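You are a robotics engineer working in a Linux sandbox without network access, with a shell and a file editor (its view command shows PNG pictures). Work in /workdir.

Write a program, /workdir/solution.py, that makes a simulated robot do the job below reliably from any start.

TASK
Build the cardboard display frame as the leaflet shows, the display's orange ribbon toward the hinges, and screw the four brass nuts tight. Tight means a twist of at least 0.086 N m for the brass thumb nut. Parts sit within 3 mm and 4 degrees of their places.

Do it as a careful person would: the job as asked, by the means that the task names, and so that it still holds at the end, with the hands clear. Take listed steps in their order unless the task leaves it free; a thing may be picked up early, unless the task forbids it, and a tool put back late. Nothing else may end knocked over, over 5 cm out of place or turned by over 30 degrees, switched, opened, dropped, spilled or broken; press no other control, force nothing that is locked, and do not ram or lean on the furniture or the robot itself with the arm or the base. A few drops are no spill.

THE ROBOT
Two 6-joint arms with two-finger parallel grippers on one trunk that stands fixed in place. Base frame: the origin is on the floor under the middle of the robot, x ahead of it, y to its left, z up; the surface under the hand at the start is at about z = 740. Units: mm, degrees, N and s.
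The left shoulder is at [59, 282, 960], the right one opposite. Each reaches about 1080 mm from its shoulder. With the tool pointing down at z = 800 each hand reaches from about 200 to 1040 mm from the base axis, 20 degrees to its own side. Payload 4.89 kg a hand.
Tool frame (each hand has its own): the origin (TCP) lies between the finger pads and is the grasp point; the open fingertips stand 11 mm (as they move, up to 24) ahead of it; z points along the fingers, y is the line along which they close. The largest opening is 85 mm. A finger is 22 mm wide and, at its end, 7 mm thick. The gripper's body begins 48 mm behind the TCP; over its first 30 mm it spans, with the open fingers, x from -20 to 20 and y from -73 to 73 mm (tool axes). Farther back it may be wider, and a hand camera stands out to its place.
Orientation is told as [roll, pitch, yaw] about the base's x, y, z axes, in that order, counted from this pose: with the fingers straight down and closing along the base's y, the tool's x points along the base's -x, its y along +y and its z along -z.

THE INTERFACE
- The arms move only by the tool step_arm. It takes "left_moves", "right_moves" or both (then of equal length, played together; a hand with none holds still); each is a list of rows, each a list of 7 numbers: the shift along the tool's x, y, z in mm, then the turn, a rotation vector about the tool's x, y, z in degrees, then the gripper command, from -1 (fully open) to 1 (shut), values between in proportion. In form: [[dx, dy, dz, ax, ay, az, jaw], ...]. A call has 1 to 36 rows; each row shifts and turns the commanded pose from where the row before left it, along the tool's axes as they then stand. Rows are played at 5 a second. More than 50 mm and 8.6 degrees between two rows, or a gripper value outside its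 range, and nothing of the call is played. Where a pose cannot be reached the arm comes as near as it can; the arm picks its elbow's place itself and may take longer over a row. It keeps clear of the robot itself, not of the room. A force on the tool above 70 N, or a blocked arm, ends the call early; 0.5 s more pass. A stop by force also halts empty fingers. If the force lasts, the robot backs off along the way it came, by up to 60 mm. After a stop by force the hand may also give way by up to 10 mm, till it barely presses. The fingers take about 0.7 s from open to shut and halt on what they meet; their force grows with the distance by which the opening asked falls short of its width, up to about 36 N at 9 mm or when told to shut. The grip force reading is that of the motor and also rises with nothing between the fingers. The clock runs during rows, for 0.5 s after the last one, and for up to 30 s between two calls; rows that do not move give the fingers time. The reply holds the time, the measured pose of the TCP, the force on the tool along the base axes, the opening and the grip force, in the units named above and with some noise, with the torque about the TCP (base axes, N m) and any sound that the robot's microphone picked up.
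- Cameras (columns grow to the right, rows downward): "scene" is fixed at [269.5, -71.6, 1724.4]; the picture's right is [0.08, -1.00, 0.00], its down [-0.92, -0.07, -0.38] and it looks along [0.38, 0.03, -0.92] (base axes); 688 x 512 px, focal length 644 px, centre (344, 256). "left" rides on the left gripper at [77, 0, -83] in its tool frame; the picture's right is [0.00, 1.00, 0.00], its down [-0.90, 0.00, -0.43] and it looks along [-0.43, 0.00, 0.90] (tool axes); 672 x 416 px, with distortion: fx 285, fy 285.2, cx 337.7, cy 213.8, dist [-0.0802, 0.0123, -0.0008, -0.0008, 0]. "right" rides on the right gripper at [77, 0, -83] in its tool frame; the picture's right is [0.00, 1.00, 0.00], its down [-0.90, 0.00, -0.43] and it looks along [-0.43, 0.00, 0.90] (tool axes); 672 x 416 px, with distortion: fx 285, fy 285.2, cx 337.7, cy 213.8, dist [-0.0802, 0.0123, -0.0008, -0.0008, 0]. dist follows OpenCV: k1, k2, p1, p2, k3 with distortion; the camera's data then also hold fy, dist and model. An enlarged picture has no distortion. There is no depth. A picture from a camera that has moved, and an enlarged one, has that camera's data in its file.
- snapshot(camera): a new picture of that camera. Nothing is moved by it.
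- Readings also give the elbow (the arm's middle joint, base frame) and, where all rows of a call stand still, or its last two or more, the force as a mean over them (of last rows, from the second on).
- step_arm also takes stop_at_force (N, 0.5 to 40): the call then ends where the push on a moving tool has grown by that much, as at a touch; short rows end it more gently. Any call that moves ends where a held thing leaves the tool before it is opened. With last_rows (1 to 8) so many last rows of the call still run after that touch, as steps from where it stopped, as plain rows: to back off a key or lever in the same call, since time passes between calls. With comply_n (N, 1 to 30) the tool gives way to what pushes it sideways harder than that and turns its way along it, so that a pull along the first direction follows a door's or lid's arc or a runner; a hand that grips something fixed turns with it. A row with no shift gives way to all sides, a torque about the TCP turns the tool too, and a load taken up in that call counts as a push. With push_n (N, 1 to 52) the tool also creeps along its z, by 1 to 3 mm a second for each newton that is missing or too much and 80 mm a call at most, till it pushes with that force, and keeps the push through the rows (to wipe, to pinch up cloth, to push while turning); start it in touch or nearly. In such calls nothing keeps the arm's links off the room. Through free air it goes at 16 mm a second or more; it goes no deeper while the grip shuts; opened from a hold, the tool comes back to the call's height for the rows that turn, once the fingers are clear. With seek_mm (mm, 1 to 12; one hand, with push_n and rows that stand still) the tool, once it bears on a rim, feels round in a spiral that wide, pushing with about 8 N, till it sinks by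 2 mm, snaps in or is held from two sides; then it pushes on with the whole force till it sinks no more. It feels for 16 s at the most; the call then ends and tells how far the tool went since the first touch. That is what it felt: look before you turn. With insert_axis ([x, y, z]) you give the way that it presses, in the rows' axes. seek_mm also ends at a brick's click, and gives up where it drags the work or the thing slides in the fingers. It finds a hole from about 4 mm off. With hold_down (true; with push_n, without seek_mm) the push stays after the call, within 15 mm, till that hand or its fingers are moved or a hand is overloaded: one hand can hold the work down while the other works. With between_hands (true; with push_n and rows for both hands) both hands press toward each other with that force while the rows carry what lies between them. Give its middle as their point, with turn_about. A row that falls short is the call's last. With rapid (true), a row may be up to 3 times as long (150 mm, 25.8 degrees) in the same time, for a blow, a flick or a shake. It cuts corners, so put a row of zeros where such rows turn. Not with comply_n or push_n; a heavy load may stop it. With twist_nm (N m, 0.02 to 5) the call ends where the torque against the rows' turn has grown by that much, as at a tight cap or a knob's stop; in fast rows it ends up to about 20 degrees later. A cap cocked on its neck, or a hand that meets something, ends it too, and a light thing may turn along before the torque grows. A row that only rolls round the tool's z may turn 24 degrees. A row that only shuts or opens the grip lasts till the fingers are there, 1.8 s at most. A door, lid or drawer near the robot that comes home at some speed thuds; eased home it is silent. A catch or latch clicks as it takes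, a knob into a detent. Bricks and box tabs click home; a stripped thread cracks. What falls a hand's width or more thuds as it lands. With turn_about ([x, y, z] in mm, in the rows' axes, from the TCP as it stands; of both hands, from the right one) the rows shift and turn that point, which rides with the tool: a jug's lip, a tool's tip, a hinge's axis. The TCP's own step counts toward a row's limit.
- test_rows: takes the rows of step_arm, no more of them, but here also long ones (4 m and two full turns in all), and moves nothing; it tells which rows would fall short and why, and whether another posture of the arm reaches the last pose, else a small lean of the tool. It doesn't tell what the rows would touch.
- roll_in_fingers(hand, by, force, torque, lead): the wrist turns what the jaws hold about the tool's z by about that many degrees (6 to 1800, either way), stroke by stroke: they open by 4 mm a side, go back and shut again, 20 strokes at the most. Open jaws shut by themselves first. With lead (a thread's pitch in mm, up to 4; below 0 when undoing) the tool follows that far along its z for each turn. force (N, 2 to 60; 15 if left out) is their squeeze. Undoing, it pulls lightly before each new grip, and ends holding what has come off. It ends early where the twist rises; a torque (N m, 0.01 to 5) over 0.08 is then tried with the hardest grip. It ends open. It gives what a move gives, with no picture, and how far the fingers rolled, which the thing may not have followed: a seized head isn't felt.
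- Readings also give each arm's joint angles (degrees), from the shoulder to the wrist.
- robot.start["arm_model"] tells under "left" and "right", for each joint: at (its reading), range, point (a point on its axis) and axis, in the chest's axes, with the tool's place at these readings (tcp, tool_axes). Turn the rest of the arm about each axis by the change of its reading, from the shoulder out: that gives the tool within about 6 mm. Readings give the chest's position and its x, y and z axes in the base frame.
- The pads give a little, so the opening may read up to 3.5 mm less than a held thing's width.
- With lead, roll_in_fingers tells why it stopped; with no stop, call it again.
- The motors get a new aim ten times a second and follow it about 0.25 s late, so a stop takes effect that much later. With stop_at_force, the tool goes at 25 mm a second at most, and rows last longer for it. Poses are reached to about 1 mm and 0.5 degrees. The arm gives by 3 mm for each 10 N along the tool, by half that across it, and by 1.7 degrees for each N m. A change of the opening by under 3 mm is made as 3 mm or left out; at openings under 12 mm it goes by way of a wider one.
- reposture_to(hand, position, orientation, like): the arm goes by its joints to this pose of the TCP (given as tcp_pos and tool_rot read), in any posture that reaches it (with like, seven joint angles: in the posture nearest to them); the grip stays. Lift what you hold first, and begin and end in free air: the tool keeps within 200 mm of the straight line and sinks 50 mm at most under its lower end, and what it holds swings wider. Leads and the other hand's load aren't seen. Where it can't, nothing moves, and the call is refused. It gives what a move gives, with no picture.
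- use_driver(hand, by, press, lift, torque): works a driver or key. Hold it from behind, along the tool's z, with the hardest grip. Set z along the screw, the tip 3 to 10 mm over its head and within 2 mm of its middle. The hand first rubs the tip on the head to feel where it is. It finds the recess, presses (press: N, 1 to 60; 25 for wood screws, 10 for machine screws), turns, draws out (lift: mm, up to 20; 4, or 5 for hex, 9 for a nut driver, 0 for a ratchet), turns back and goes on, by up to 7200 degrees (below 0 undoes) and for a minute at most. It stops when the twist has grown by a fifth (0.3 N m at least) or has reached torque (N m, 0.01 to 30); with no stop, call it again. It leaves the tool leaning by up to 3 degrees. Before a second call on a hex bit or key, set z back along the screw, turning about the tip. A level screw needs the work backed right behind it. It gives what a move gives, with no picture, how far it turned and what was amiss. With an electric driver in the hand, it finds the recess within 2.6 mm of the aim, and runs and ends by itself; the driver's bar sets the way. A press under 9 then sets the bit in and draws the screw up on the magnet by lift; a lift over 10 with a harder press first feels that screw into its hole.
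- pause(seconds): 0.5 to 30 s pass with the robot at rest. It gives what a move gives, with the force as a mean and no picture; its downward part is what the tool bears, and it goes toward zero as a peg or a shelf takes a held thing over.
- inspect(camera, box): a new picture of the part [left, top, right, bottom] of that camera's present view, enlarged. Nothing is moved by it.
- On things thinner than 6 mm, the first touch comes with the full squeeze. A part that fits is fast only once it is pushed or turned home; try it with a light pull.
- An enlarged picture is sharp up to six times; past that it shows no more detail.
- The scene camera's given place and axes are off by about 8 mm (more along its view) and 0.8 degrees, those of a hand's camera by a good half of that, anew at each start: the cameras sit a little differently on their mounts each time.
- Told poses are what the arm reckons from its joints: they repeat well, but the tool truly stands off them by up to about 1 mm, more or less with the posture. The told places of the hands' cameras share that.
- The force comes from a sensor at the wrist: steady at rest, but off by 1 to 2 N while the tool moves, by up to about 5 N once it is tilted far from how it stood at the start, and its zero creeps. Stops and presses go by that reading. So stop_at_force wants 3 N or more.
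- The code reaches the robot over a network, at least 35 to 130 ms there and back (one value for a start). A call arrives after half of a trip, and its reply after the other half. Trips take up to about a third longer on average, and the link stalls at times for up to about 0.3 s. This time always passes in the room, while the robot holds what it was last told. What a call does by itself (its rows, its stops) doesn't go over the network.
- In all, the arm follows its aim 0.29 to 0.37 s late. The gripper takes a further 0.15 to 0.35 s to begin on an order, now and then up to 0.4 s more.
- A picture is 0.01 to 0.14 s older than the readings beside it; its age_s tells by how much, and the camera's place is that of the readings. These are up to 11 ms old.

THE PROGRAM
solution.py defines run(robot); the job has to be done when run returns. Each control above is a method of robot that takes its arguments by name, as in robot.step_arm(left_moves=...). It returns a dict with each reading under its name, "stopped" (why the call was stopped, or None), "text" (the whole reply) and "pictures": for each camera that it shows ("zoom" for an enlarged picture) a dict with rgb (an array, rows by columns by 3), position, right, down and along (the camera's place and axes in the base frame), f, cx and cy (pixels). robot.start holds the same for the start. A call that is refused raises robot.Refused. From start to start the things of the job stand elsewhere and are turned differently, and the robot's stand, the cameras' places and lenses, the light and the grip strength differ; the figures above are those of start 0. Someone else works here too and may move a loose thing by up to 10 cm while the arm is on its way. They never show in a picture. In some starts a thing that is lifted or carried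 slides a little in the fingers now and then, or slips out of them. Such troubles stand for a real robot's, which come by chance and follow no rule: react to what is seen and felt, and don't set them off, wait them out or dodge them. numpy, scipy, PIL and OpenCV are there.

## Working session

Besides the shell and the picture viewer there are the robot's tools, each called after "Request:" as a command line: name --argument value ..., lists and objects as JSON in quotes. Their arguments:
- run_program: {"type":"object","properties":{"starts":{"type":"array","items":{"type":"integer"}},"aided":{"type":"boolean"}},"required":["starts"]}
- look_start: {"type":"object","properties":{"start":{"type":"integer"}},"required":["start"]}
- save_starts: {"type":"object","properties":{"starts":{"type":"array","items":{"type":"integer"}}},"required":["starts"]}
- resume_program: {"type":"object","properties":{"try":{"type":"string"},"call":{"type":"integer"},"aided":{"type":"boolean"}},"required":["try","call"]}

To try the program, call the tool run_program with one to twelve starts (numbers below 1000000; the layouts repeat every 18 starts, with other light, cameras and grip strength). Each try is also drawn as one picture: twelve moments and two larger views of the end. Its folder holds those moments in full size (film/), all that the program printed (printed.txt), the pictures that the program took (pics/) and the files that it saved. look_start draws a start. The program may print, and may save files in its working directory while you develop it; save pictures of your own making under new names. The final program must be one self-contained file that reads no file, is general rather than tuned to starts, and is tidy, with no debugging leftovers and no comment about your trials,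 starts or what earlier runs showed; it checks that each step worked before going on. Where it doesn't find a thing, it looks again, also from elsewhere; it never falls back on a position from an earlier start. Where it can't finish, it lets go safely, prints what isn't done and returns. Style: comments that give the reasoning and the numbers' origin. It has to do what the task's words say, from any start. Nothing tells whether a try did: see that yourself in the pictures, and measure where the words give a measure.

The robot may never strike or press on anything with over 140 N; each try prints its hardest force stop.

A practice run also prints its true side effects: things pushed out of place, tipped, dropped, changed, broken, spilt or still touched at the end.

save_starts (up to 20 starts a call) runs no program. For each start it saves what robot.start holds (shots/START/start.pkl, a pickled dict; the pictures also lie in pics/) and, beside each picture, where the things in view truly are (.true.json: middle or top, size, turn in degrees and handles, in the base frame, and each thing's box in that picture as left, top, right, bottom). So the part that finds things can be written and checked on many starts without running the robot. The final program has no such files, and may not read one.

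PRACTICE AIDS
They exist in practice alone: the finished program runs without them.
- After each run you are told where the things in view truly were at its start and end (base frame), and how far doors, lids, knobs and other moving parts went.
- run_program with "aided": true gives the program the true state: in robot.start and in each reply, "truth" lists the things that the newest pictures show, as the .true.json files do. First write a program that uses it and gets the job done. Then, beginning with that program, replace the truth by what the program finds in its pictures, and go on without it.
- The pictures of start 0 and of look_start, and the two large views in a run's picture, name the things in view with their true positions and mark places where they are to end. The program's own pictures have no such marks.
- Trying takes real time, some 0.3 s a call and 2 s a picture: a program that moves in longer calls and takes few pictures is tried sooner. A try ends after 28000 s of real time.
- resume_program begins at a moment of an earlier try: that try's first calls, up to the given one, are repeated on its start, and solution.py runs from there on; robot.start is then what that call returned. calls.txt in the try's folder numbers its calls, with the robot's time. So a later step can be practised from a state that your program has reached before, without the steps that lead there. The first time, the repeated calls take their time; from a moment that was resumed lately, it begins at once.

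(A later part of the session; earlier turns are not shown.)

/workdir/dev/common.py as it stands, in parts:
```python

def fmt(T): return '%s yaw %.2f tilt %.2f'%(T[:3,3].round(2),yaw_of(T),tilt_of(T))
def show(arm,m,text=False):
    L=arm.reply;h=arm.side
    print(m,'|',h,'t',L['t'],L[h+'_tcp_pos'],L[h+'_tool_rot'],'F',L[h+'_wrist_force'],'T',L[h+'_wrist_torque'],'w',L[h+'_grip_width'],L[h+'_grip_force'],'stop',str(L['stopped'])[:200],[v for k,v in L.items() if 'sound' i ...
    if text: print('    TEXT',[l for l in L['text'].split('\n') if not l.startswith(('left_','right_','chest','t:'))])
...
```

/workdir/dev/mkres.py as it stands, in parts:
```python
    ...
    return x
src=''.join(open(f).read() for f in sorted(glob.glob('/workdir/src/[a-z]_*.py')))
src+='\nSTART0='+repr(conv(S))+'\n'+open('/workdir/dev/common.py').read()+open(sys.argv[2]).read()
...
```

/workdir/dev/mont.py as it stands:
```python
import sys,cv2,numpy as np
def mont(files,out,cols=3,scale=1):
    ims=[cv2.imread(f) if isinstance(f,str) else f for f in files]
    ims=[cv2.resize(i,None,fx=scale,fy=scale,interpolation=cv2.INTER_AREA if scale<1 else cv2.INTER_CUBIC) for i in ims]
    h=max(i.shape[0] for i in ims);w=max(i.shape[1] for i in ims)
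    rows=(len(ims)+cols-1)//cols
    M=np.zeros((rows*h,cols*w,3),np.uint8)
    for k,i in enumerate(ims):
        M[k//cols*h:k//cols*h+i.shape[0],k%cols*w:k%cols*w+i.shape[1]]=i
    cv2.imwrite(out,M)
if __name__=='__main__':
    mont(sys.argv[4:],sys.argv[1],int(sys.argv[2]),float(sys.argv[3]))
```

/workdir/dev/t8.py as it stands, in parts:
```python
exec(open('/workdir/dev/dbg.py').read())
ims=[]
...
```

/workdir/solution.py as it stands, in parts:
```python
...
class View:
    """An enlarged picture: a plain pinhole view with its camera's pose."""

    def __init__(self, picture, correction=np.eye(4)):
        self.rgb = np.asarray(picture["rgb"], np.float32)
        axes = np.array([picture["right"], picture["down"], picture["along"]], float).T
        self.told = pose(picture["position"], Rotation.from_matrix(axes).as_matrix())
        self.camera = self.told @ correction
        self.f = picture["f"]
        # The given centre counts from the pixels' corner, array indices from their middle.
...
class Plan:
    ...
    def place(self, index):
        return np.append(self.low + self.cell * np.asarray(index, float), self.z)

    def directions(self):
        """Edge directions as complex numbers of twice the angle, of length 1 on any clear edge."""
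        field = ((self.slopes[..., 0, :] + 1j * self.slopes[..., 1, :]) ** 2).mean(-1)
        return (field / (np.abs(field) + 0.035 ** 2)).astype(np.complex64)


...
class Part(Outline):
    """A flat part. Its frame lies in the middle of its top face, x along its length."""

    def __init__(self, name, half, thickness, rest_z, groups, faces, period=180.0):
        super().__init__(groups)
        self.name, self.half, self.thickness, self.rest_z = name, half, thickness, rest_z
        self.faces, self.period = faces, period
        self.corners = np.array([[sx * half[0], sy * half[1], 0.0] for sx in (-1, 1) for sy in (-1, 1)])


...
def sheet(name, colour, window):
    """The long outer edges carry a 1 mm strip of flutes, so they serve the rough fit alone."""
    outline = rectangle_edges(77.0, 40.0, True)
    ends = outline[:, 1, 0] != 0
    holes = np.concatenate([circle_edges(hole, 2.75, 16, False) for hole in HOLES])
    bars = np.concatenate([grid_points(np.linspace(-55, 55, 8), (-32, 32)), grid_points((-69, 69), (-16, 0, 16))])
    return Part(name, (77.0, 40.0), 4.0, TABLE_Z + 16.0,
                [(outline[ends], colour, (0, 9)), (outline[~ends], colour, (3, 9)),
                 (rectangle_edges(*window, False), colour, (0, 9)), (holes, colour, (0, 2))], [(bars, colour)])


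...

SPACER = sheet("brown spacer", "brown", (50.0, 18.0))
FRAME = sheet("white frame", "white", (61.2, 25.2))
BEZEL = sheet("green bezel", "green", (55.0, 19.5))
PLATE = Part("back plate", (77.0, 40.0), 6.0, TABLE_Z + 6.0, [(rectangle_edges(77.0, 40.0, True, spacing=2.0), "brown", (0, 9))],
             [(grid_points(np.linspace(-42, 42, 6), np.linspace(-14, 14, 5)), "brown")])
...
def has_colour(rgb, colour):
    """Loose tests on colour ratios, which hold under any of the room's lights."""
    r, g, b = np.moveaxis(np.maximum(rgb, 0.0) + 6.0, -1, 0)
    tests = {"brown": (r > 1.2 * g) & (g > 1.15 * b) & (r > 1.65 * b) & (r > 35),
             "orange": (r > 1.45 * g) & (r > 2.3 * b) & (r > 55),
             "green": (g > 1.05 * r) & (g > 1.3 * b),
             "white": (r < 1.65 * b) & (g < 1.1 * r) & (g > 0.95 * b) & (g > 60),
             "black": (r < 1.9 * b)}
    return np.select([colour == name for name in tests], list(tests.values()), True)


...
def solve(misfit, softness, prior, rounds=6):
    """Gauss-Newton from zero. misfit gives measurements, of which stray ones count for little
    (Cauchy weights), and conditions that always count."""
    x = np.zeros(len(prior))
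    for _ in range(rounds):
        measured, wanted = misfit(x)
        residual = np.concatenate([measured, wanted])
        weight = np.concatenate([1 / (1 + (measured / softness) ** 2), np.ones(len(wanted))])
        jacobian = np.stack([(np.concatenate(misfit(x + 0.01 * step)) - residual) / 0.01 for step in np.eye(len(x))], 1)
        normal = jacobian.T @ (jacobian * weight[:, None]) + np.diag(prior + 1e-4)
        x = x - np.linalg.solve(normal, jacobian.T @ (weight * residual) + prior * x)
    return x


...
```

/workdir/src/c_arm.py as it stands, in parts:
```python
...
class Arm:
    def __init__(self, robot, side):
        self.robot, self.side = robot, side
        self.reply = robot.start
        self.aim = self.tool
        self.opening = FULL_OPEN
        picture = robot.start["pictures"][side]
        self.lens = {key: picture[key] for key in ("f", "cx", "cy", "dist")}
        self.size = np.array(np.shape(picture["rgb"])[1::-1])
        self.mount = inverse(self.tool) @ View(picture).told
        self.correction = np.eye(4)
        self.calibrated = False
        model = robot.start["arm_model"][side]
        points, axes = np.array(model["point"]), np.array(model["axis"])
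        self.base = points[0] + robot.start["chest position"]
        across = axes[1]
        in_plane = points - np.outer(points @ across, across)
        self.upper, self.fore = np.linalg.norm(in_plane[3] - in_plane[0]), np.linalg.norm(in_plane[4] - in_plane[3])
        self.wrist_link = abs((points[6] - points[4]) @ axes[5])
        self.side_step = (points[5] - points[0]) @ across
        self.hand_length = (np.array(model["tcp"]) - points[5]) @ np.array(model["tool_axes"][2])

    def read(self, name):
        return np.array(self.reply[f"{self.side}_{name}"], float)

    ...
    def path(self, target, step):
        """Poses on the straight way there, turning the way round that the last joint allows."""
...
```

View /workdir/view/a.png

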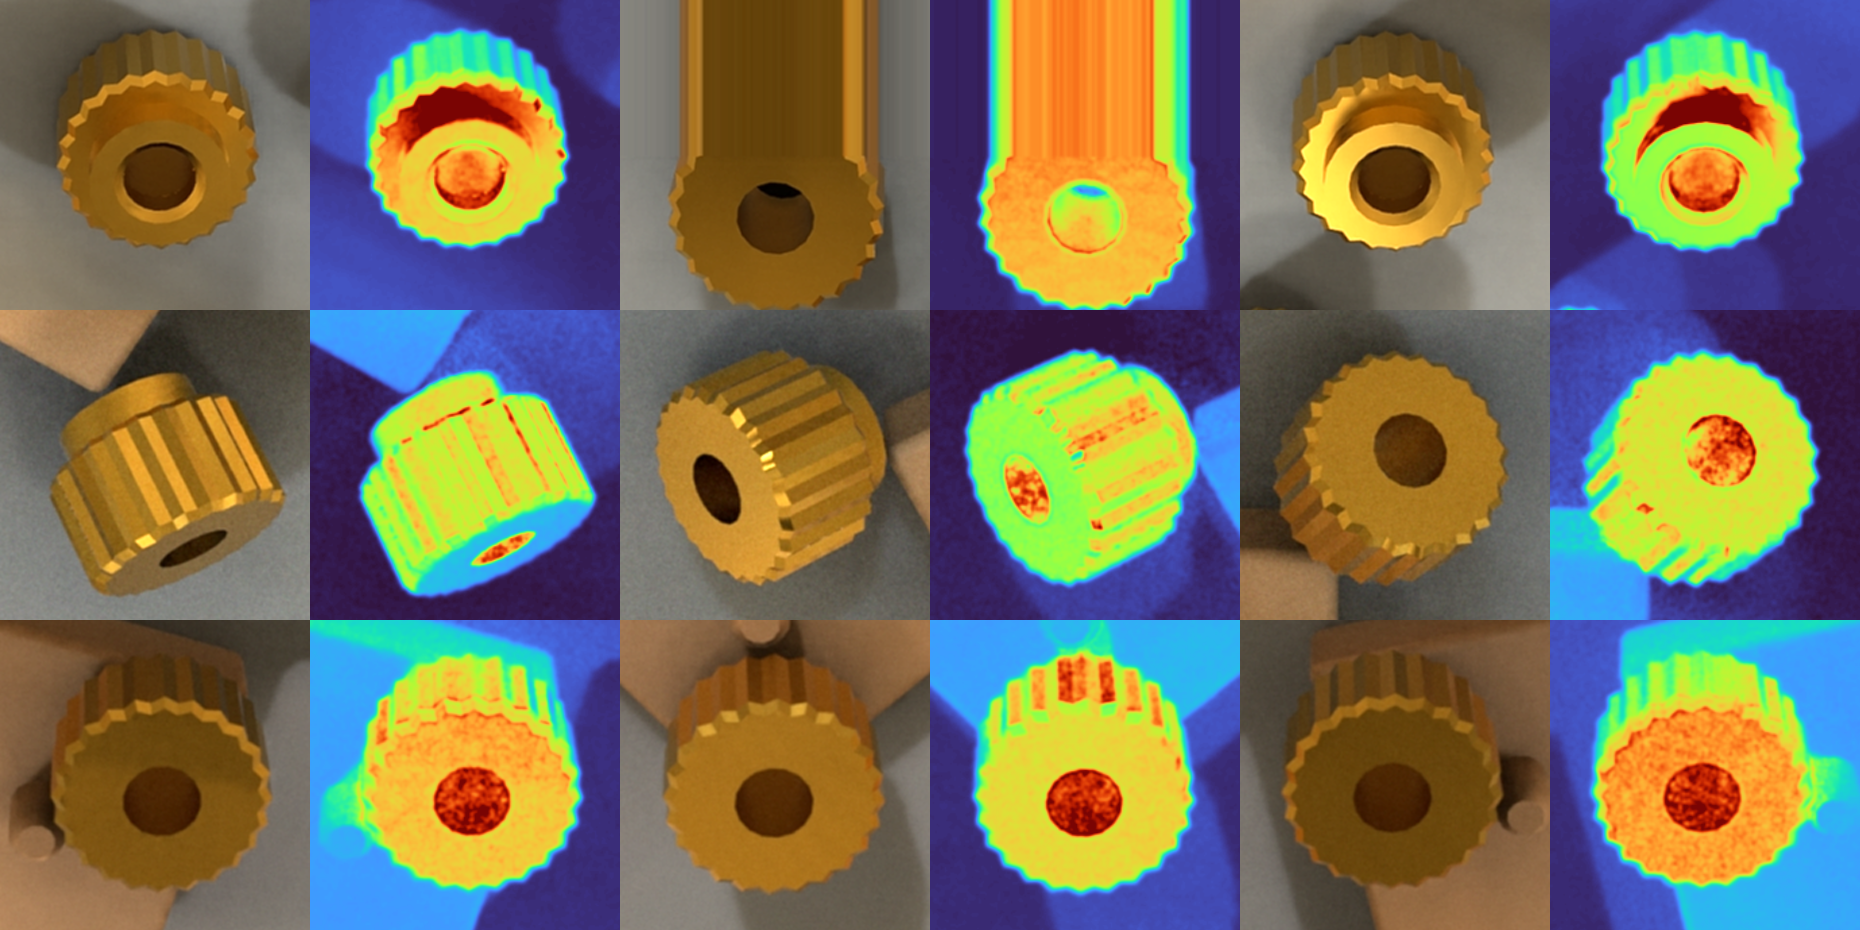

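```bash
cd /workdir; cp -r src src_old; cat > src/a_head.py <<'EOF'
"""Builds the cardboard display frame and screws its four thumb nuts tight.

The leaflet's order is kept: two brown spacers on the back plate's studs, the display with its
ribbon toward the hinges, two white frames, the green bezel, four nuts. The scene camera tells
roughly where things lie; all that is touched is first measured by the hand's own camera.
Lengths are in mm, angles in degrees. The parts' sizes are measured from enlarged pictures.
"""

import itertools
from collections import namedtuple
from functools import cached_property

import cv2
import numpy as np
from scipy import fft, ndimage
from scipy.spatial.transform import Rotation

TABLE_Z = 740.0
UP = np.array([0.0, 0.0, 1.0])
TOOL_DOWN = np.diag([-1.0, 1.0, -1.0])
FULL_OPEN = 85.0


class Trouble(Exception):
    """A step did not work; the text says what was seen or felt."""


# ---------------------------------------------------------------- poses (4 x 4 matrices)

def unit(v):
    return v / np.linalg.norm(v, axis=-1, keepdims=True)


def wrap(angle, period=360.0):
    return (angle + period / 2) % period - period / 2


def heading(yaw):
    return np.stack([np.cos(np.radians(yaw)), np.sin(np.radians(yaw)), np.zeros_like(yaw, float)], -1)


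def turn(rotvec):
    return cv2.Rodrigues(np.radians(np.asarray(rotvec, float)))[0]


def rotvec_of(rotation):
    return Rotation.from_matrix(rotation).as_rotvec(degrees=True)


def pose(position=(0, 0, 0), rotation=None):
    result = np.eye(4)
    result[:3, 3] = position
    if rotation is not None:
        result[:3, :3] = rotation
    return result


def flat_pose(position, yaw):
    return pose(position, turn([0, 0, yaw]))


def nudge(six):
    """The pose of a shift (first three) and a rotation vector (last three)."""
    return pose(six[:3], turn(six[3:]))


def inverse(frame):
    return pose(-frame[:3, :3].T @ frame[:3, 3], frame[:3, :3].T)


def carry(frame, points):
    return np.asarray(points, float) @ frame[:3, :3].T + frame[:3, 3]


def raised(frame, height):
    return pose([0, 0, height]) @ frame


def yaw_of(frame):
    return np.degrees(np.arctan2(frame[1, 0], frame[0, 0]))


def tilt_of(frame):
    return np.degrees(np.arccos(np.clip(frame[2, 2], -1, 1)))


def gap(a, b):
    """Distance and angle between two poses."""
    return np.linalg.norm(a[:3, 3] - b[:3, 3]), np.linalg.norm(rotvec_of(a[:3, :3].T @ b[:3, :3]))


def level_gap(a, b):
    return np.linalg.norm(a[:2, 3] - b[:2, 3])


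def tool_axes(yaw, lean=0.0, roll=0.0):
    """Fingers down; a positive lean, about the closing line, lifts the camera's side."""
    return turn([0, 0, yaw]) @ TOOL_DOWN @ turn([0, lean, 0]) @ turn([roll, 0, 0])

EOF
cat > src/b_vision.py <<'EOF'

# ---------------------------------------------------------------- pictures

def yellowness(rgb):
    """About 0.2 on the table, up to 0.9 on wood and card, from 1.2 on brass.

    Where brass mirrors the lamp it burns out to white; that counts as brass too.
    """
    r, g, b = np.moveaxis(np.maximum(rgb, 0.0) + 2.0, -1, 0)
    glare = np.clip((np.minimum(r, g) - 205.0) / 35.0, 0.0, 1.0)
    return np.minimum(0.5 * np.log(r * g / b ** 2) + 1.2 * glare, 1.4).astype(np.float32)


class View:
    """An enlarged picture: a plain pinhole view with its camera's pose."""

    def __init__(self, picture, correction=np.eye(4)):
        self.rgb = cv2.GaussianBlur(np.asarray(picture["rgb"], np.float32), (0, 0), 0.7)
        axes = np.array([picture["right"], picture["down"], picture["along"]], float).T
        self.told = pose(picture["position"], Rotation.from_matrix(axes).as_matrix())
        self.camera = self.told @ correction
        self.f = picture["f"]
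        # The given centre counts from the pixels' corner, array indices from their middle.
        self.centre = np.array([picture["cx"], picture["cy"]]) - 0.5
        # On a log scale an edge is as strong in shade as in light.
        self.log = np.log(self.rgb + 12.0)

    @property
    def eye(self):
        return self.camera[:3, 3]

    @cached_property
    def nut_cues(self):
        """Yellowness, which falls at a nut's contour, and brightness, which falls at its bore."""
        return cv2.GaussianBlur(np.dstack([yellowness(self.rgb), self.log[..., :2].mean(-1)]), (0, 0), 1.0)

    def project(self, points, camera=None):
        camera = self.camera if camera is None else camera
        q = (np.asarray(points, float) - camera[:3, 3]) @ camera[:3, :3]
        return self.centre + self.f * q[..., :2] / np.maximum(q[..., 2:], 1.0)

    def holds(self, pixels, margin=1.0):
        size = np.array(self.rgb.shape[1::-1])
        return np.all((pixels >= margin) & (pixels <= size - 1 - margin), axis=-1)

    def shows(self, points):
        return self.holds(self.project(points), 3.0)

    @staticmethod
    def sample(image, pixels):
        grid = np.asarray(pixels, np.float32).reshape(len(pixels), -1, 2)
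        values = cv2.remap(image, grid[..., 0], grid[..., 1], cv2.INTER_LINEAR, borderMode=cv2.BORDER_REPLICATE)
        return values.reshape(np.shape(pixels)[:-1] + image.shape[2:])


class Plan:
    """A level square around a point as the views show it from straight above, on a regular grid."""

    def __init__(self, views, middle, half, cell):
        self.cell = cell
        steps = np.arange(-half, half + cell / 2, cell)
        self.points = middle + np.stack(np.meshgrid(steps, steps, [0.0], indexing="ij"), -1)[:, :, 0]
        self.seen = np.zeros(self.points.shape[:2], bool)
        self.rgb = np.zeros(self.seen.shape + (3,), np.float32)
        self.slopes = np.zeros(self.seen.shape + (2, 3), np.float32)
        for view in views:
            pixels = view.project(self.points)
            fresh = view.holds(pixels, 3) & ~self.seen
            if not fresh.any():
                continue
            # Each view is smoothed to the grid and differenced alone, so seams make no edges.
            size = view.f * cell / np.linalg.norm(self.points[fresh].mean(0) - view.eye)
            rgb = view.sample(cv2.GaussianBlur(view.rgb, (0, 0), max(0.3, 0.4 * size)), pixels)
            self.slopes[fresh] = np.stack(np.gradient(np.log(rgb + 12.0), axis=(0, 1)), -2)[fresh]
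            self.rgb[fresh] = rgb[fresh]
            self.seen |= fresh

    @cached_property
    def directions(self):
        """Edge directions as complex numbers of twice the angle, of length 1 on any clear edge."""
        field = ((self.slopes[..., 0, :] + 1j * self.slopes[..., 1, :]) ** 2).mean(-1)
        return ndimage.gaussian_filter(field / (np.abs(field) + 0.035 ** 2), 0.7).astype(np.complex64)

    def ring_mean(self, image, inner, outer):
        count = int(outer / self.cell)
        radius = self.cell * np.hypot(*np.mgrid[-count:count + 1, -count:count + 1])
        ring = ((radius >= inner) & (radius <= outer)).astype(np.float32)
        return cv2.filter2D(image, -1, ring / ring.sum())

    def peaks(self, score, least):
        """Indices of the local best scores, 7 mm or more apart, best first."""
        tops = np.argwhere((score == ndimage.maximum_filter(score, int(14 / self.cell))) & (score > least))
        return sorted(map(tuple, tops), key=lambda index: -score[index])


# ---------------------------------------------------------------- fitting shapes to edges

# Found edges: their points in the shape's frame, their pixels, the picture's normals there in mm
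# per pixel, and the number that could have been found.
Edges = namedtuple("Edges", "points pixels normals possible")


class Sections:
    """Short picture lines across a shape's edges. Each row of the shape holds an edge point,
    the direction from which the line comes, and the direction of the edge."""

    def __init__(self, view, rows, frame, reach):
        self.view, self.points = view, rows[:, 0]
        self.at = view.project(carry(frame, self.points))
        self.along = view.project(carry(frame, self.points + 0.3 * rows[:, 2])) - self.at
        out = view.project(carry(frame, self.points - rows[:, 1])) - self.at
        normal = unit(self.along[:, ::-1] * [1, -1] + 1e-9)
        scale = (out * normal).sum(1)
        self.normal, self.scale = normal * np.sign(scale)[:, None], np.abs(scale) + 1e-6
        half = np.clip(reach * self.scale, 2.5, 60.0)
        self.steps = np.arange(-np.ceil(half.max()) - 2, np.ceil(half.max()) + 2.1, 0.5)
        self.lines = self.at[:, None] + self.steps[:, None] * self.normal[:, None]
        self.usable = (np.abs(self.steps) <= half[:, None]) & view.holds(self.lines, 3)

    def profiles(self, image):
        return sum(self.view.sample(image, self.lines + k * self.along[:, None]) for k in (-1, 0, 1)) / 3

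    def edges(self, found, index, slope):
        """The edges at the crest of the slope next to each index, to a fraction of a pixel."""
        rows = np.flatnonzero(found)
        nearby = np.clip(index[rows, None] + np.arange(-2, 3), 1, len(self.steps) - 2)
        index = nearby[np.arange(len(rows)), slope[rows[:, None], nearby].argmax(1)]
        left, middle, right = (slope[rows, index + k] for k in (-1, 0, 1))
        offset = self.steps[index] + np.clip(0.25 * (left - right) / np.minimum(left - 2 * middle + right, -1e-6), -0.3, 0.3)
        return Edges(self.points[rows], self.at[rows] + offset[:, None] * self.normal[rows],
                     self.normal[rows] / self.scale[rows, None], self.view.holds(self.at, 3).sum())


def has_colour(rgb, colour):
    """Loose tests on colour ratios, which hold under any of the room's lights."""
    r, g, b = np.moveaxis(np.maximum(rgb, 0.0) + 6.0, -1, 0)
    tests = {"brown": (r > 1.2 * g) & (g > 1.15 * b) & (r > 1.65 * b) & (r > 35),
             "orange": (r > 1.45 * g) & (r > 2.3 * b) & (r > 55),
             "green": (g > 1.05 * r) & (g > 1.3 * b),
             "white": (r < 1.65 * b) & (g < 1.1 * r) & (g > 0.95 * b) & (g > 60),
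             "black": (r < 1.9 * b)}
    return np.select([np.asarray(colour) == name for name in tests], list(tests.values()), True)


def first_steps(sections, colour):
    """The first clear step that leaves the colour: a top face's own border, not its side wall's."""
    profile = sections.profiles(sections.view.rgb)
    slope = 2 * np.sqrt((np.gradient(np.log(profile + 12.0), axis=1) ** 2).mean(-1))
    peak = (slope >= np.roll(slope, 1, 1)) & (slope > np.roll(slope, -1, 1)) & sections.usable
    peak &= has_colour(np.roll(profile, 4, axis=1), colour)
    peak &= (slope > 0.028) & (slope > 0.35 * (slope * peak).max(1, keepdims=True))
    # The log scale draws a blurred edge toward its dark side; plain brightness tells its place.
    return sections.edges(peak.any(1), peak.argmax(1), np.sqrt((np.gradient(profile, axis=1) ** 2).mean(-1)))


def edge_misfit(view, frame, edges, camera=None):
    return ((view.project(carry(frame, edges.points), camera) - edges.pixels) * edges.normals).sum(1)


def solve(misfit, softness, prior, rounds=4):
    """Gauss-Newton from zero. misfit gives measurements, of which stray ones count for little
    (Cauchy weights), and conditions that always count."""
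    x = np.zeros(len(prior))
    for _ in range(rounds):
        measured, wanted = misfit(x)
        residual = np.concatenate([measured, wanted])
        weight = np.concatenate([1 / (1 + (measured / softness) ** 2), np.ones(len(wanted))])
        jacobian = np.stack([(np.concatenate(misfit(x + 0.01 * step)) - residual) / 0.01 for step in np.eye(len(x))], 1)
        normal = jacobian.T @ (jacobian * weight[:, None]) + np.diag(prior + 1e-4)
        x = x - np.linalg.solve(normal, jacobian.T @ (weight * residual) + prior * x)
    return x


def lies_level(frame):
    return 8.0 * np.degrees(frame[:2, 2])


def fit(views, shape, frame, reaches=None, conditions=lambda frame: np.zeros(0)):
    """Draws the shape's pose onto its edges, sought within ever shorter reaches (mm).
    Gives the pose and the share of the edges in view that agree with it."""
    for reach in reaches or shape.reaches:
        found = [shape.edges(view, frame, reach) for view in views]
        if sum(len(edges.points) for edges in found) < 15:
            return frame, 0.0

        def misfit(x, start=frame, found=found):
            moved = start @ nudge(x)
            return np.concatenate([edge_misfit(view, moved, edges) for view, edges in zip(views, found)]), conditions(moved)

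        frame = frame @ nudge(solve(misfit, max(0.15 * reach, shape.roughness), reach * shape.caution))
    agreed = sum((np.abs(edge_misfit(view, frame, edges)) < shape.roughness + 0.1 + 0.4 * np.linalg.norm(edges.normals, axis=1)).sum()
                 for view, edges in zip(views, found))
    return frame, agreed / max(sum(edges.possible for edges in found), shape.least_edges)


# ---------------------------------------------------------------- the flat parts

HOLES = np.array([[68.0, 31.0, 0.0], [68.0, -31.0, 0.0], [-68.0, -31.0, 0.0], [-68.0, 31.0, 0.0]])
STUD_TOP = 26.0
SHEET_THICKNESS = 3.6


def rectangle_edges(half_x, half_y, face_inside, centre=(0.0, 0.0), spacing=3.0):
    rows = []
    for axis, sign in itertools.product((0, 1), (-1, 1)):
        half = (half_x, half_y)
        reach = half[1 - axis] - 2.5
        for along in np.linspace(-reach, reach, int(2 * reach / spacing) + 1):
            point, inward = np.array([*centre, 0.0]), np.zeros(3)
            point[axis] += sign * half[axis]
            point[1 - axis] += along
            inward[axis] = -sign if face_inside else sign
            rows.append([point, inward, np.cross(UP, inward)])
    return np.array(rows)


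def circle_edges(centre, radius, count, face_inside):
    out = heading(np.arange(count) * 360.0 / count)
    return np.stack([centre + radius * out, -out if face_inside else out, np.cross(UP, out)], 1)


def grid_points(xs, ys):
    return np.array([[x, y, 0.0] for x in xs for y in ys])


class Part:
    """A flat part. Its frame lies in the middle of its top face, x along its length.

    groups are edge rows with their face's colour and the range of reaches that they are good for;
    faces are points with the colour that they show.
    """

    reaches = (6.0, 4.0, 2.0, 1.2, 0.8)
    roughness = 0.12
    # Height and tilt are held back while the edges are still uncertain.
    caution = 0.02 * np.array([0, 0, 1, 1, 1, 0])

    def __init__(self, name, half, rest_z, groups, faces, period=180.0):
        self.name, self.half, self.rest_z, self.faces, self.period = name, np.array(half), rest_z, faces, period
        self.rows = np.concatenate([rows for rows, _, _ in groups])
        self.colour = np.concatenate([[colour] * len(rows) for rows, colour, _ in groups])
        self.ranges = np.concatenate([[span] * len(rows) for rows, _, span in groups])
        self.corners = grid_points((-half[0], half[0]), (-half[1], half[1]))
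        self.least_edges = 0.6 * (self.ranges[:, 0] == 0).sum()

    def edges(self, view, frame, reach):
        good = (self.ranges[:, 0] <= reach) & (reach <= self.ranges[:, 1])
        return first_steps(Sections(view, self.rows[good], frame, reach), self.colour[good, None])

    def shows_faces(self, views, frame):
        for points, colour in self.faces:
            pixels = [view.project(carry(frame, points)) for view in views]
            right = [view.holds(at) & has_colour(view.sample(view.rgb, at), colour) for view, at in zip(views, pixels)]
            if np.any(right, axis=0).mean() < 0.65:
                return False
        return True

    def matches(self, plan, count):
        """The poses at which the outline best meets the plan's edge directions."""
        size = plan.seen.shape[0]
        shape = [fft.next_fast_len(size + int(self.half[0] / plan.cell))] * 2
        field = fft.fft2(plan.directions, shape)
        points, normals = (self.rows[self.ranges[:, 1] > 3, k] @ [1, 1j, 0] for k in (0, 1))
        best, best_yaw = np.full((size, size), -1.0, np.float32), np.zeros((size, size))
        for yaw in np.arange(0.0, self.period, 3.0):
            spin = np.exp(1j * np.radians(yaw))
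            cells = points * spin / plan.cell
            stencil = np.zeros(shape, np.complex64)
            np.add.at(stencil, (np.rint(cells.real).astype(int), np.rint(cells.imag).astype(int)), (normals * spin) ** 2)
            score = fft.ifft2(field * np.conj(fft.fft2(stencil))).real[:size, :size] / len(points)
            best_yaw[score > best] = yaw
            best = np.maximum(best, score)
        return [flat_pose(plan.points[index], best_yaw[index]) for index in plan.peaks(best, 0.15)[:count]]

    def confirm(self, views, guess, reaches=None):
        """The part's pose near the guess, or None. A real one shows 0.5 or more of its edges."""
        views = [view for view in views if view.shows(carry(guess, self.rows[:, 0])).any()]
        frame, share = fit(views, self, guess, reaches)
        return frame if share > 0.45 and self.shows_faces(views, frame) else None

    def search(self, views, plan, count=6):
        """All such parts in the plan."""
        found = []
        for guess in self.matches(plan, count):
            frame = self.confirm(views, guess)
            if frame is not None and all(level_gap(frame, other) > 15.0 for other in found):
                found.append(frame)
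        return found


def sheet(name, colour, window):
    """The long outer edges carry a 1 mm strip of flutes, so they serve the rough fit alone."""
    outline = rectangle_edges(77.0, 40.0, True)
    ends = outline[:, 1, 0] != 0
    holes = np.concatenate([circle_edges(hole, 2.75, 16, False) for hole in HOLES])
    bars = np.concatenate([grid_points(np.linspace(-55, 55, 8), (-32, 32)), grid_points((-69, 69), (-16, 0, 16))])
    return Part(name, (77.0, 39.0), TABLE_Z + 15.6,
                [(outline[ends], colour, (0, 9)), (outline[~ends], colour, (3, 9)),
                 (rectangle_edges(*window, False), colour, (0, 9)), (holes, colour, (0, 2))], [(bars, colour)])


def display_edges():
    screen = rectangle_edges(57.0, 20.5, True, spacing=2.0)
    screen = screen[(screen[:, 0, 1] < 0) | (np.abs(screen[:, 0, 0]) > 25.0)]
    ribbon = rectangle_edges(22.0, 5.2, True, centre=(0.0, 19.2), spacing=2.0)
    return [(screen, "black", (0, 9)), (ribbon, "orange", (0, 4))]


SPACER = sheet("brown spacer", "brown", (50.0, 18.0))
FRAME = sheet("white frame", "white", (61.2, 25.2))
BEZEL = sheet("green bezel", "green", (55.0, 19.5))
PLATE = Part("back plate", (77.0, 40.0), TABLE_Z + 6.0, [(rectangle_edges(77.0, 40.0, True, spacing=2.0), "brown", (0, 9))],
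             [(grid_points(np.linspace(-42, 42, 6), np.linspace(-14, 14, 5)), "brown")])
DISPLAY = Part("display", (60.0, 24.0), TABLE_Z + 14.0, display_edges(),
               [(grid_points(np.linspace(-16, 16, 5), (17, 21)), "orange"),
                (grid_points(np.linspace(-48, 48, 7), (-14, -4, 6)), "black")], period=360.0)


class Studs:
    """The round tips of studs, 5 mm across, in the plate's frame."""

    reaches = (1.5, 1.0, 0.6, 0.4)
    roughness = 0.08
    caution = Part.caution

    def __init__(self, places):
        self.tips = places + STUD_TOP * UP
        self.least_edges = 20 * len(places)

    def edges(self, view, frame, reach):
        eye, rows = carry(inverse(frame), view.eye), []
        for centre in self.tips - 2.5 * UP:
            sight = unit(centre - eye)
            up = unit(UP - sight[2] * sight)
            side = np.cross(sight, up)
            for angle in np.radians(np.linspace(-90, 90, 19)):
                out = np.cos(angle) * up + np.sin(angle) * side
                rows.append([centre + 2.5 * out, out, np.cross(sight, out)])
            rows += [[centre - depth * UP + 2.5 * out, out, up] for depth in (0.8, 1.6, 2.4) for out in (-side, side)]
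        return first_steps(Sections(view, np.array(rows), frame, reach), "any")


def hinge_contrast(views, plate):
    """How much more edge there is where the hinges belong (two 32 mm leaves on the +y side)
    than beside them, as a ratio."""
    def edge_strength(xs):
        points = carry(plate, grid_points(xs, np.arange(44.0, 56.0, 0.5)) - 3.0 * UP)
        view = max(views, key=lambda view: view.shows(points).sum())
        across = view.sample(view.log, view.project(points)).reshape(len(xs), -1, 3)
        return np.median(np.abs(np.diff(across, axis=1)).sum((1, 2)))

    leaves = min(edge_strength(sign * np.arange(23.0, 50.0, 2.0)) for sign in (-1, 1))
    return leaves / (edge_strength(np.arange(-14.0, 15.0, 2.0)) + 0.3)


# ---------------------------------------------------------------- the nuts

NUT_RADIUS = 8.0
NUT_PITCH = 0.8
NUT_TOP, NUT_BOTTOM = 4.5, -7.5


class Nut:
    """A knurl 16 mm across and 9 mm high on a collar 10.6 mm across and 3 mm high. Its frame lies
    in the knurl's middle, z away from the collar."""

    name = "nut"
    reaches = (2.5, 1.5, 1.0, 0.7)
    roughness = 0.25
    caution = np.array([0, 0, 0, 0.002, 0.002, 10.0])
    least_edges = 50
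    # Radius of the side, radius of the chamfered rims, lower and upper end.
    bodies = ((7.95, 7.6, -4.4, 4.4), (5.3, 5.2, NUT_BOTTOM, -4.5))

    @staticmethod
    def contour(eye, side, rim, low, high):
        """Of a cylinder: its rims where just one of face and side is in view, and two side lines."""
        rows = []
        for z, face_seen in ((low, eye[2] < low), (high, eye[2] > high)):
            circle = circle_edges(z * UP, rim, 48, True)
            rows += list(circle[(-circle[:, 1] @ eye > rim) != face_seen])
        distance = np.hypot(eye[0], eye[1])
        if distance > 2 * side:
            for out in heading(np.degrees(np.arctan2(eye[1], eye[0]) + np.array([-1, 1]) * np.arccos(side / distance))):
                rows += [[side * out + z * UP, -out, UP] for z in np.arange(low + 1.2, high - 1.0, 1.5)]
        return np.array(rows)

    def edges(self, view, frame, reach):
        eye = carry(inverse(frame), view.eye)
        contours = [self.contour(eye, *body) for body in self.bodies]
        pixels = [view.project(carry(frame, rows[:, 0])).astype(np.float32) for rows in contours]
        hulls = [cv2.convexHull(at) for at in pixels]
        rows = np.concatenate([rows[[cv2.pointPolygonTest(hull, point.tolist(), False) < 0 for point in at]]
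                               for rows, at, hull in zip(contours, pixels, hulls[::-1])])
        outer = len(rows)
        if abs(unit(eye)[2]) > 0.3:
            # On the collar's side the bore begins 0.7 mm down, under a countersink.
            bore = circle_edges(UP * (NUT_TOP if eye[2] > 0 else NUT_BOTTOM + 0.7), 2.85, 32, False)
            rows = np.concatenate([rows, bore])
        sections = Sections(view, rows, frame, reach)
        cues = sections.profiles(view.nut_cues)
        fall = -np.gradient(np.concatenate([cues[:outer, :, 0], cues[outer:, :, 1]]), axis=1) * sections.usable
        return sections.edges(fall.max(1) > 0.012, fall.argmax(1), fall)

    @staticmethod
    def spots(plan):
        """The middles of brass patches of a nut's size with no brass around them."""
        brass = np.clip((yellowness(plan.rgb) - 0.8) / 0.4, 0.0, 1.0)
        score = plan.ring_mean(brass, 0.0, 7.5) - 2.0 * plan.ring_mean(brass, 13.0, 17.0)
        return [plan.points[index] for index in plan.peaks(ndimage.gaussian_filter(score, 2.0 / plan.cell), 0.4)]

    def find_pose(self, views, middle):
        """Tries each way a nut can lie: upright, upside down, on its side, on collar and knurl."""
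        rests = [(0, 0), (180, 0)] + list(itertools.product((49, 90), range(0, 360, 45)))
        fits = []
        for tilt, azimuth in rests:
            fits.append(fit(views, self, pose(middle, turn(tilt * heading(azimuth))), (3.5,) + self.reaches))
            if len(fits) >= 2 and max(share for _, share in fits) > 0.85:
                break
        return max(fits, key=lambda result: result[1])


NUT = Nut()


def crossing(eyes, points):
    """The point nearest to the rays from the eyes through the points, and how far they miss it."""
    across = [np.eye(3) - np.outer(ray, ray) for ray in unit(np.array(points) - eyes)]
    point = np.linalg.solve(sum(across) + 1e-6 * np.eye(3), sum(a @ eye for a, eye in zip(across, eyes)) + 1e-6 * np.array(points[0]))
    return point, max(np.linalg.norm(a @ (point - eye)) for a, eye in zip(across, eyes))

EOF
cat > dev/dbg.py <<'EOF'
import sys,json,pickle,time,glob,os
sys.path.insert(0,'/workdir/dev')
from mont import mont
for _f in sorted(glob.glob('/workdir/src/[a-z]_*.py')): exec(compile(open(_f).read(),_f,'exec'))
np.set_printoptions(suppress=True,linewidth=200)
def pic(run,n):
    f=glob.glob(f'/workdir/runs/{run}*/pics/{n:03d}_*.json')
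    f=[x for x in f if 'true' not in x][0]
    P=json.load(open(f));P['rgb']=cv2.imread(f[:-4]+'png')[...,::-1];return P
def fmt(T): return '%s yaw %.2f tilt %.2f'%(T[:3,3].round(2),yaw_of(T),tilt_of(T))
def draw(v,part=None,frame=None,reach=1.2,s=1.5,gain=1.0):
    im=cv2.resize(np.clip(v.rgb[...,::-1]*gain,0,255).astype(np.uint8),None,fx=s,fy=s,interpolation=cv2.INTER_CUBIC)
    if part is not None:
        e=part.edges(v,frame,reach)
        dots(im,v.project(carry(frame,e.points)),(255,0,0),s)
        dots(im,e.pixels,(0,255,255),s)
    return im
def dots(im,px,col,s,r=1.2):
    for p in np.reshape(px,(-1,2)):
        if np.all(np.abs(p)<5000): cv2.circle(im,tuple(np.rint(((p+.5)*s-.5)*16).astype(int).tolist()),int(r*16),col,-1,cv2.LINE_AA,4)
def load(run):
    d=glob.glob(f'/workdir/runs/{run}')[0];J=json.load(open(d+'/log.json'))
    fs=sorted(f for f in glob.glob(d+'/pics/*.json') if 'true' not in f and not os.path.basename(f).startswith('000'))
    assert len(fs)==len(J['log']),(len(fs),len(J['log']))
    for e,f in zip(J['log'],fs):
        P=json.load(open(f));P['rgb']=cv2.imread(f[:-4]+'png')[...,::-1];e['pic']=P;e['file']=f
        if 'frame' in e: e['frame']=np.array(e['frame'])
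    return J
DATA=[18,19,20,21,23,27,28,29,30,32,33,35]
CORR={int(k):nudge(np.array(v)) for k,v in json.load(open('/workdir/dev/corr.json')).items()}
EOF
cat > dev/t9.py <<'EOF'
exec(open('/workdir/dev/dbg.py').read())
ims=[]
for n in DATA:
    J=load(f'014_start{n}')
    for k in range(4):
        E=[e for e in J['log'] if e['kind']=='nut' and e['k']==k and e['side']=='right']
        if not E: continue
        T=E[0]['frame'][:3,3]
        for use in (E,E[:2]):
            t0=time.time()
            V=[View(e['pic'],CORR[n]) for e in use]
            pts=[min(NUT.spots(Plan([v],T+[0,0,1.5],30,1.0)) or [T+99],key=lambda p:np.linalg.norm(p-T)) for v in V]
            c,miss=crossing([v.eye for v in V],pts)
            f,q=NUT.find_pose(V,c)
            if use is E:
                alt=fit(V,NUT,f@pose((0,0,0),turn([180,0,0])),(3.5,)+NUT.reaches)[1]
                print(n,k,'cross',(c-T).round(1),'%.1f'%miss,'fit',(f[:3,3]-T).round(1),'tilt %.1f q %.2f alt %.2f %.1fs'%(tilt_of(f),q,alt,time.time()-t0),end='')
                f3=f
                if (n,k) in ((33,3),(23,2),(20,0),(29,2)):
                    for v in V: ims.append(cv2.getRectSubPix(draw(v,NUT,f,.7,1.5,1.4),(310,310),tuple((v.project(f[:3,3])*1.5).tolist())))
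            else: print(' | two',(f[:3,3]-f3[:3,3]).round(1),'%.1f %.2f'%(tilt_of(f),q))
mont(ims,'view/a.png',6)
EOF
python dev/t9.py
```

```text
18 1 cross [-1.  -1.   1.5] 0.0 fit [-1.  -1.5 -0.6] tilt 0.4 q 0.98 alt 0.72 0.2s | two [ 0.1  0.  -0.1] 0.7 0.99
18 2 cross [-1.  -0.7  2. ] 0.5 fit [-1.  -0.9 -0.8] tilt 0.8 q 0.96 alt 0.69 0.2s | two [-0.1 -0.   0.1] 0.7 0.98
19 1 cross [ 0.7 -0.3  2.7] 0.4 fit [ 0.7 -0.4  0.3] tilt 0.8 q 0.98 alt 0.73 0.1s | two [ 0.1  0.  -0.1] 0.8 0.99
19 2 cross [0.6 0.6 3.4] 0.6 fit [0.7 0.3 0.5] tilt 1.0 q 0.87 alt 0.65 0.2s | two [-0.3  0.1  0.5] 0.8 0.98
20 0 cross [-2.  -0.3  1. ] 0.5 fit [-1.6 -0.3  0.4] tilt 0.5 q 0.96 alt 0.70 0.1s | two [-0.  0.  0.] 1.7 0.97
20 1 cross [-1.6 -0.   3.2] 0.2 fit [-1.8 -0.2  0.5] tilt 0.1 q 0.97 alt 0.70 0.2s | two [ 0.  -0.  -0.1] 0.6 0.97
20 2 cross [-1.3 -0.   3. ] 0.7 fit [-1.4 -0.2  0.4] tilt 0.3 q 0.98 alt 0.73 0.1s | two [ 0.  -0.1 -0.2] 0.7 0.99
20 3 cross [-1.7  0.7  2.7] 0.2 fit [-1.6  0.3  0.4] tilt 0.5 q 0.95 alt 0.73 0.1s | two [ 0.1  0.1 -0.3] 0.9 0.98
21 0 cross [-0.7  0.7  2.8] 0.2 fit [-0.6  0.7  0.2] tilt 0.3 q 0.99 alt 0.71 0.2s | two [-0.1 -0.   0.1] 0.2 0.99
21 2 cross [-0.7  0.7  2.8] 0.2 fit [-0.7  0.3  0.2] tilt 0.0 q 0.97 alt 0.73 0.1s | two [ 0.   0.  -0.1] 0.5 0.98
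21 3 cross [-1.   1.3  3.8] 0.4 fit [-1.2  1.1  0.1] tilt 0.3 q 0.94 alt 0.66 0.1s | two [-0.1 -0.   0. ] 0.6 0.96
23 0 cross [-0.   1.3  3.7] 0.4 fit [-0.2  1.5  1. ] tilt 0.1 q 0.93 alt 0.67 0.2s | two [-0.1 -0.1  0. ] 0.7 0.98
23 1 cross [0.4 1.  3.1] 0.3 fit [0.1 1.  1.1] tilt 0.4 q 0.86 alt 0.66 0.1s | two [ 0.2  0.1 -0.3] 0.4 0.93
23 2 cross [ 0.6  1.3 -0.7] 0.7 fit [1.  0.4 0.6] tilt 49.3 q 0.92 alt 0.53 0.2s | two [ 0.1  0.  -0.2] 50.6 0.92
23 3 cross [0.5 0.2 2.4] 0.5 fit [0.7 0.3 1.1] tilt 0.6 q 0.97 alt 0.67 0.1s | two [ 0.  -0.1  0.1] 1.8 0.98
27 0 cross [-0.4  2.   1.6] 0.6 fit [-0.6  1.7 -0. ] tilt 0.2 q 0.97 alt 0.69 0.1s | two [-0.1 -0.   0. ] 0.7 0.98
27 1 cross [-0.3  1.4  2.1] 0.7 fit [-0.5  1.5  0.2] tilt 0.2 q 0.97 alt 0.71 0.1s | two [ 0.   0.  -0.1] 0.5 0.96
27 2 cross [0.3 1.  2.1] 0.4 fit [0.1 1.2 0.3] tilt 0.5 q 0.99 alt 0.73 0.1s | two [-0.   0.1  0.2] 0.6 0.99
27 3 cross [-0.   1.7  2.1] 0.3 fit [-0.2  1.6  0.2] tilt 0.2 q 0.97 alt 0.71 0.1s | two [-0.   0.  -0.1] 0.3 0.97
28 1 cross [-2.  -0.   1.5] 0.0 fit [-2.2 -0.4  0.2] tilt 0.3 q 0.97 alt 0.69 0.1s | two [ 0.1  0.  -0.1] 0.5 1.00
28 2 cross [-2.  -0.4  3.1] 0.4 fit [-2.3 -0.4  0.1] tilt 0.3 q 0.98 alt 0.72 0.1s | two [-0.   0.1  0.1] 0.6 0.97
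28 3 cross [-2.   0.   1.5] 0.0 fit [-1.8 -0.2 -0. ] tilt 0.3 q 0.97 alt 0.71 0.1s | two [ 0. -0.  0.] 0.5 0.96
29 2 cross [1.  0.6 1.2] 0.6 fit [1.1 0.8 0.6] tilt 0.9 q 0.94 alt 0.71 0.1s | two [-0.   0.1  0.2] 1.1 0.99
29 3 cross [1.  0.9 2.5] 0.6 fit [0.8 0.9 0.5] tilt 0.6 q 0.91 alt 0.68 0.1s | two [ 0.2  0.  -0.2] 0.6 0.99
30 0 cross [ 1.6 -1.3  3.3] 0.4 fit [ 1.2 -1.4  1.3] tilt 0.6 q 0.94 alt 0.72 0.1s | two [0.  0.1 0.2] 0.5 0.98
30 1 cross [ 1.3 -1.1  4.1] 0.4 fit [ 0.9 -1.3  1.6] tilt 0.2 q 0.98 alt 0.69 0.1s | two [-0.1 -0.1  0.2] 0.6 0.98
30 2 cross [ 1.  -0.7  3. ] 0.6 fit [ 1.1 -1.1  1.5] tilt 1.0 q 0.91 alt 0.68 0.1s | two [-0.   0.1  0.2] 0.2 0.96
30 3 cross [ 1.  -1.7  3.7] 0.4 fit [ 0.7 -2.   1.4] tilt 0.1 q 0.99 alt 0.70 0.1s | two [-0. -0.  0.] 0.5 0.96
32 0 cross [0.3 1.3 0.4] 0.5 fit [0.1 1.5 0.7] tilt 1.2 q 0.93 alt 0.70 0.1s | two [ 0.  -0.1 -0.2] 0.7 0.96
32 1 cross [0.7 1.3 2.1] 0.7 fit [0.7 1.5 0.2] tilt 0.7 q 0.91 alt 0.66 0.1s | two [ 0.1 -0.2  0.3] 0.2 0.97
32 2 cross [0.6 1.7 3.4] 0.4 fit [0.6 1.6 0.5] tilt 0.8 q 0.87 alt 0.60 0.1s | two [-0.1 -0.2 -0.1] 1.2 0.86
32 3 cross [1.3 1.3 2.7] 0.4 fit [0.7 1.5 0.5] tilt 0.4 q 0.94 alt 0.64 0.1s | two [ 0.1 -0.1  0.1] 0.3 0.96
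33 0 cross [-1.6  1.   3.2] 0.4 fit [-1.7  0.8  0.5] tilt 0.1 q 0.99 alt 0.73 0.2s | two [-0. -0. -0.] 0.7 0.99
33 1 cross [-1.7  1.3  2.4] 0.6 fit [-1.9  1.1  0.5] tilt 0.2 q 0.97 alt 0.71 0.2s | two [-0.  0. -0.] 0.5 0.99
33 2 cross [-1.3  1.3  2.4] 0.5 fit [-1.4  1.2  0.4] tilt 0.6 q 0.96 alt 0.69 0.1s | two [-0.   0.1  0. ] 0.4 0.96
33 3 cross [-1.3  1.3  0.3] 0.2 fit [-1.4  0.9 -2.6] tilt 179.8 q 0.95 alt 0.73 0.1s | two [ 0.  0. -0.] 179.2 0.95
35 1 cross [1.  0.  1.5] 0.0 fit [ 1.1 -0.   0.3] tilt 0.1 q 0.97 alt 0.69 0.2s | two [-0.  -0.1  0.1] 0.4 0.97
35 2 cross [1.  0.  1.5] 0.0 fit [ 1.  -0.5  0.1] tilt 0.2 q 0.99 alt 0.71 0.2s | two [-0. -0. -0.] 0.4 0.98
35 3 cross [ 1.3 -0.3  2.7] 0.2 fit [ 1.3 -0.5  0.1] tilt 0.0 q 0.99 alt 0.71 0.1s | two [ 0.  -0.1  0.1] 0.4 0.98
```

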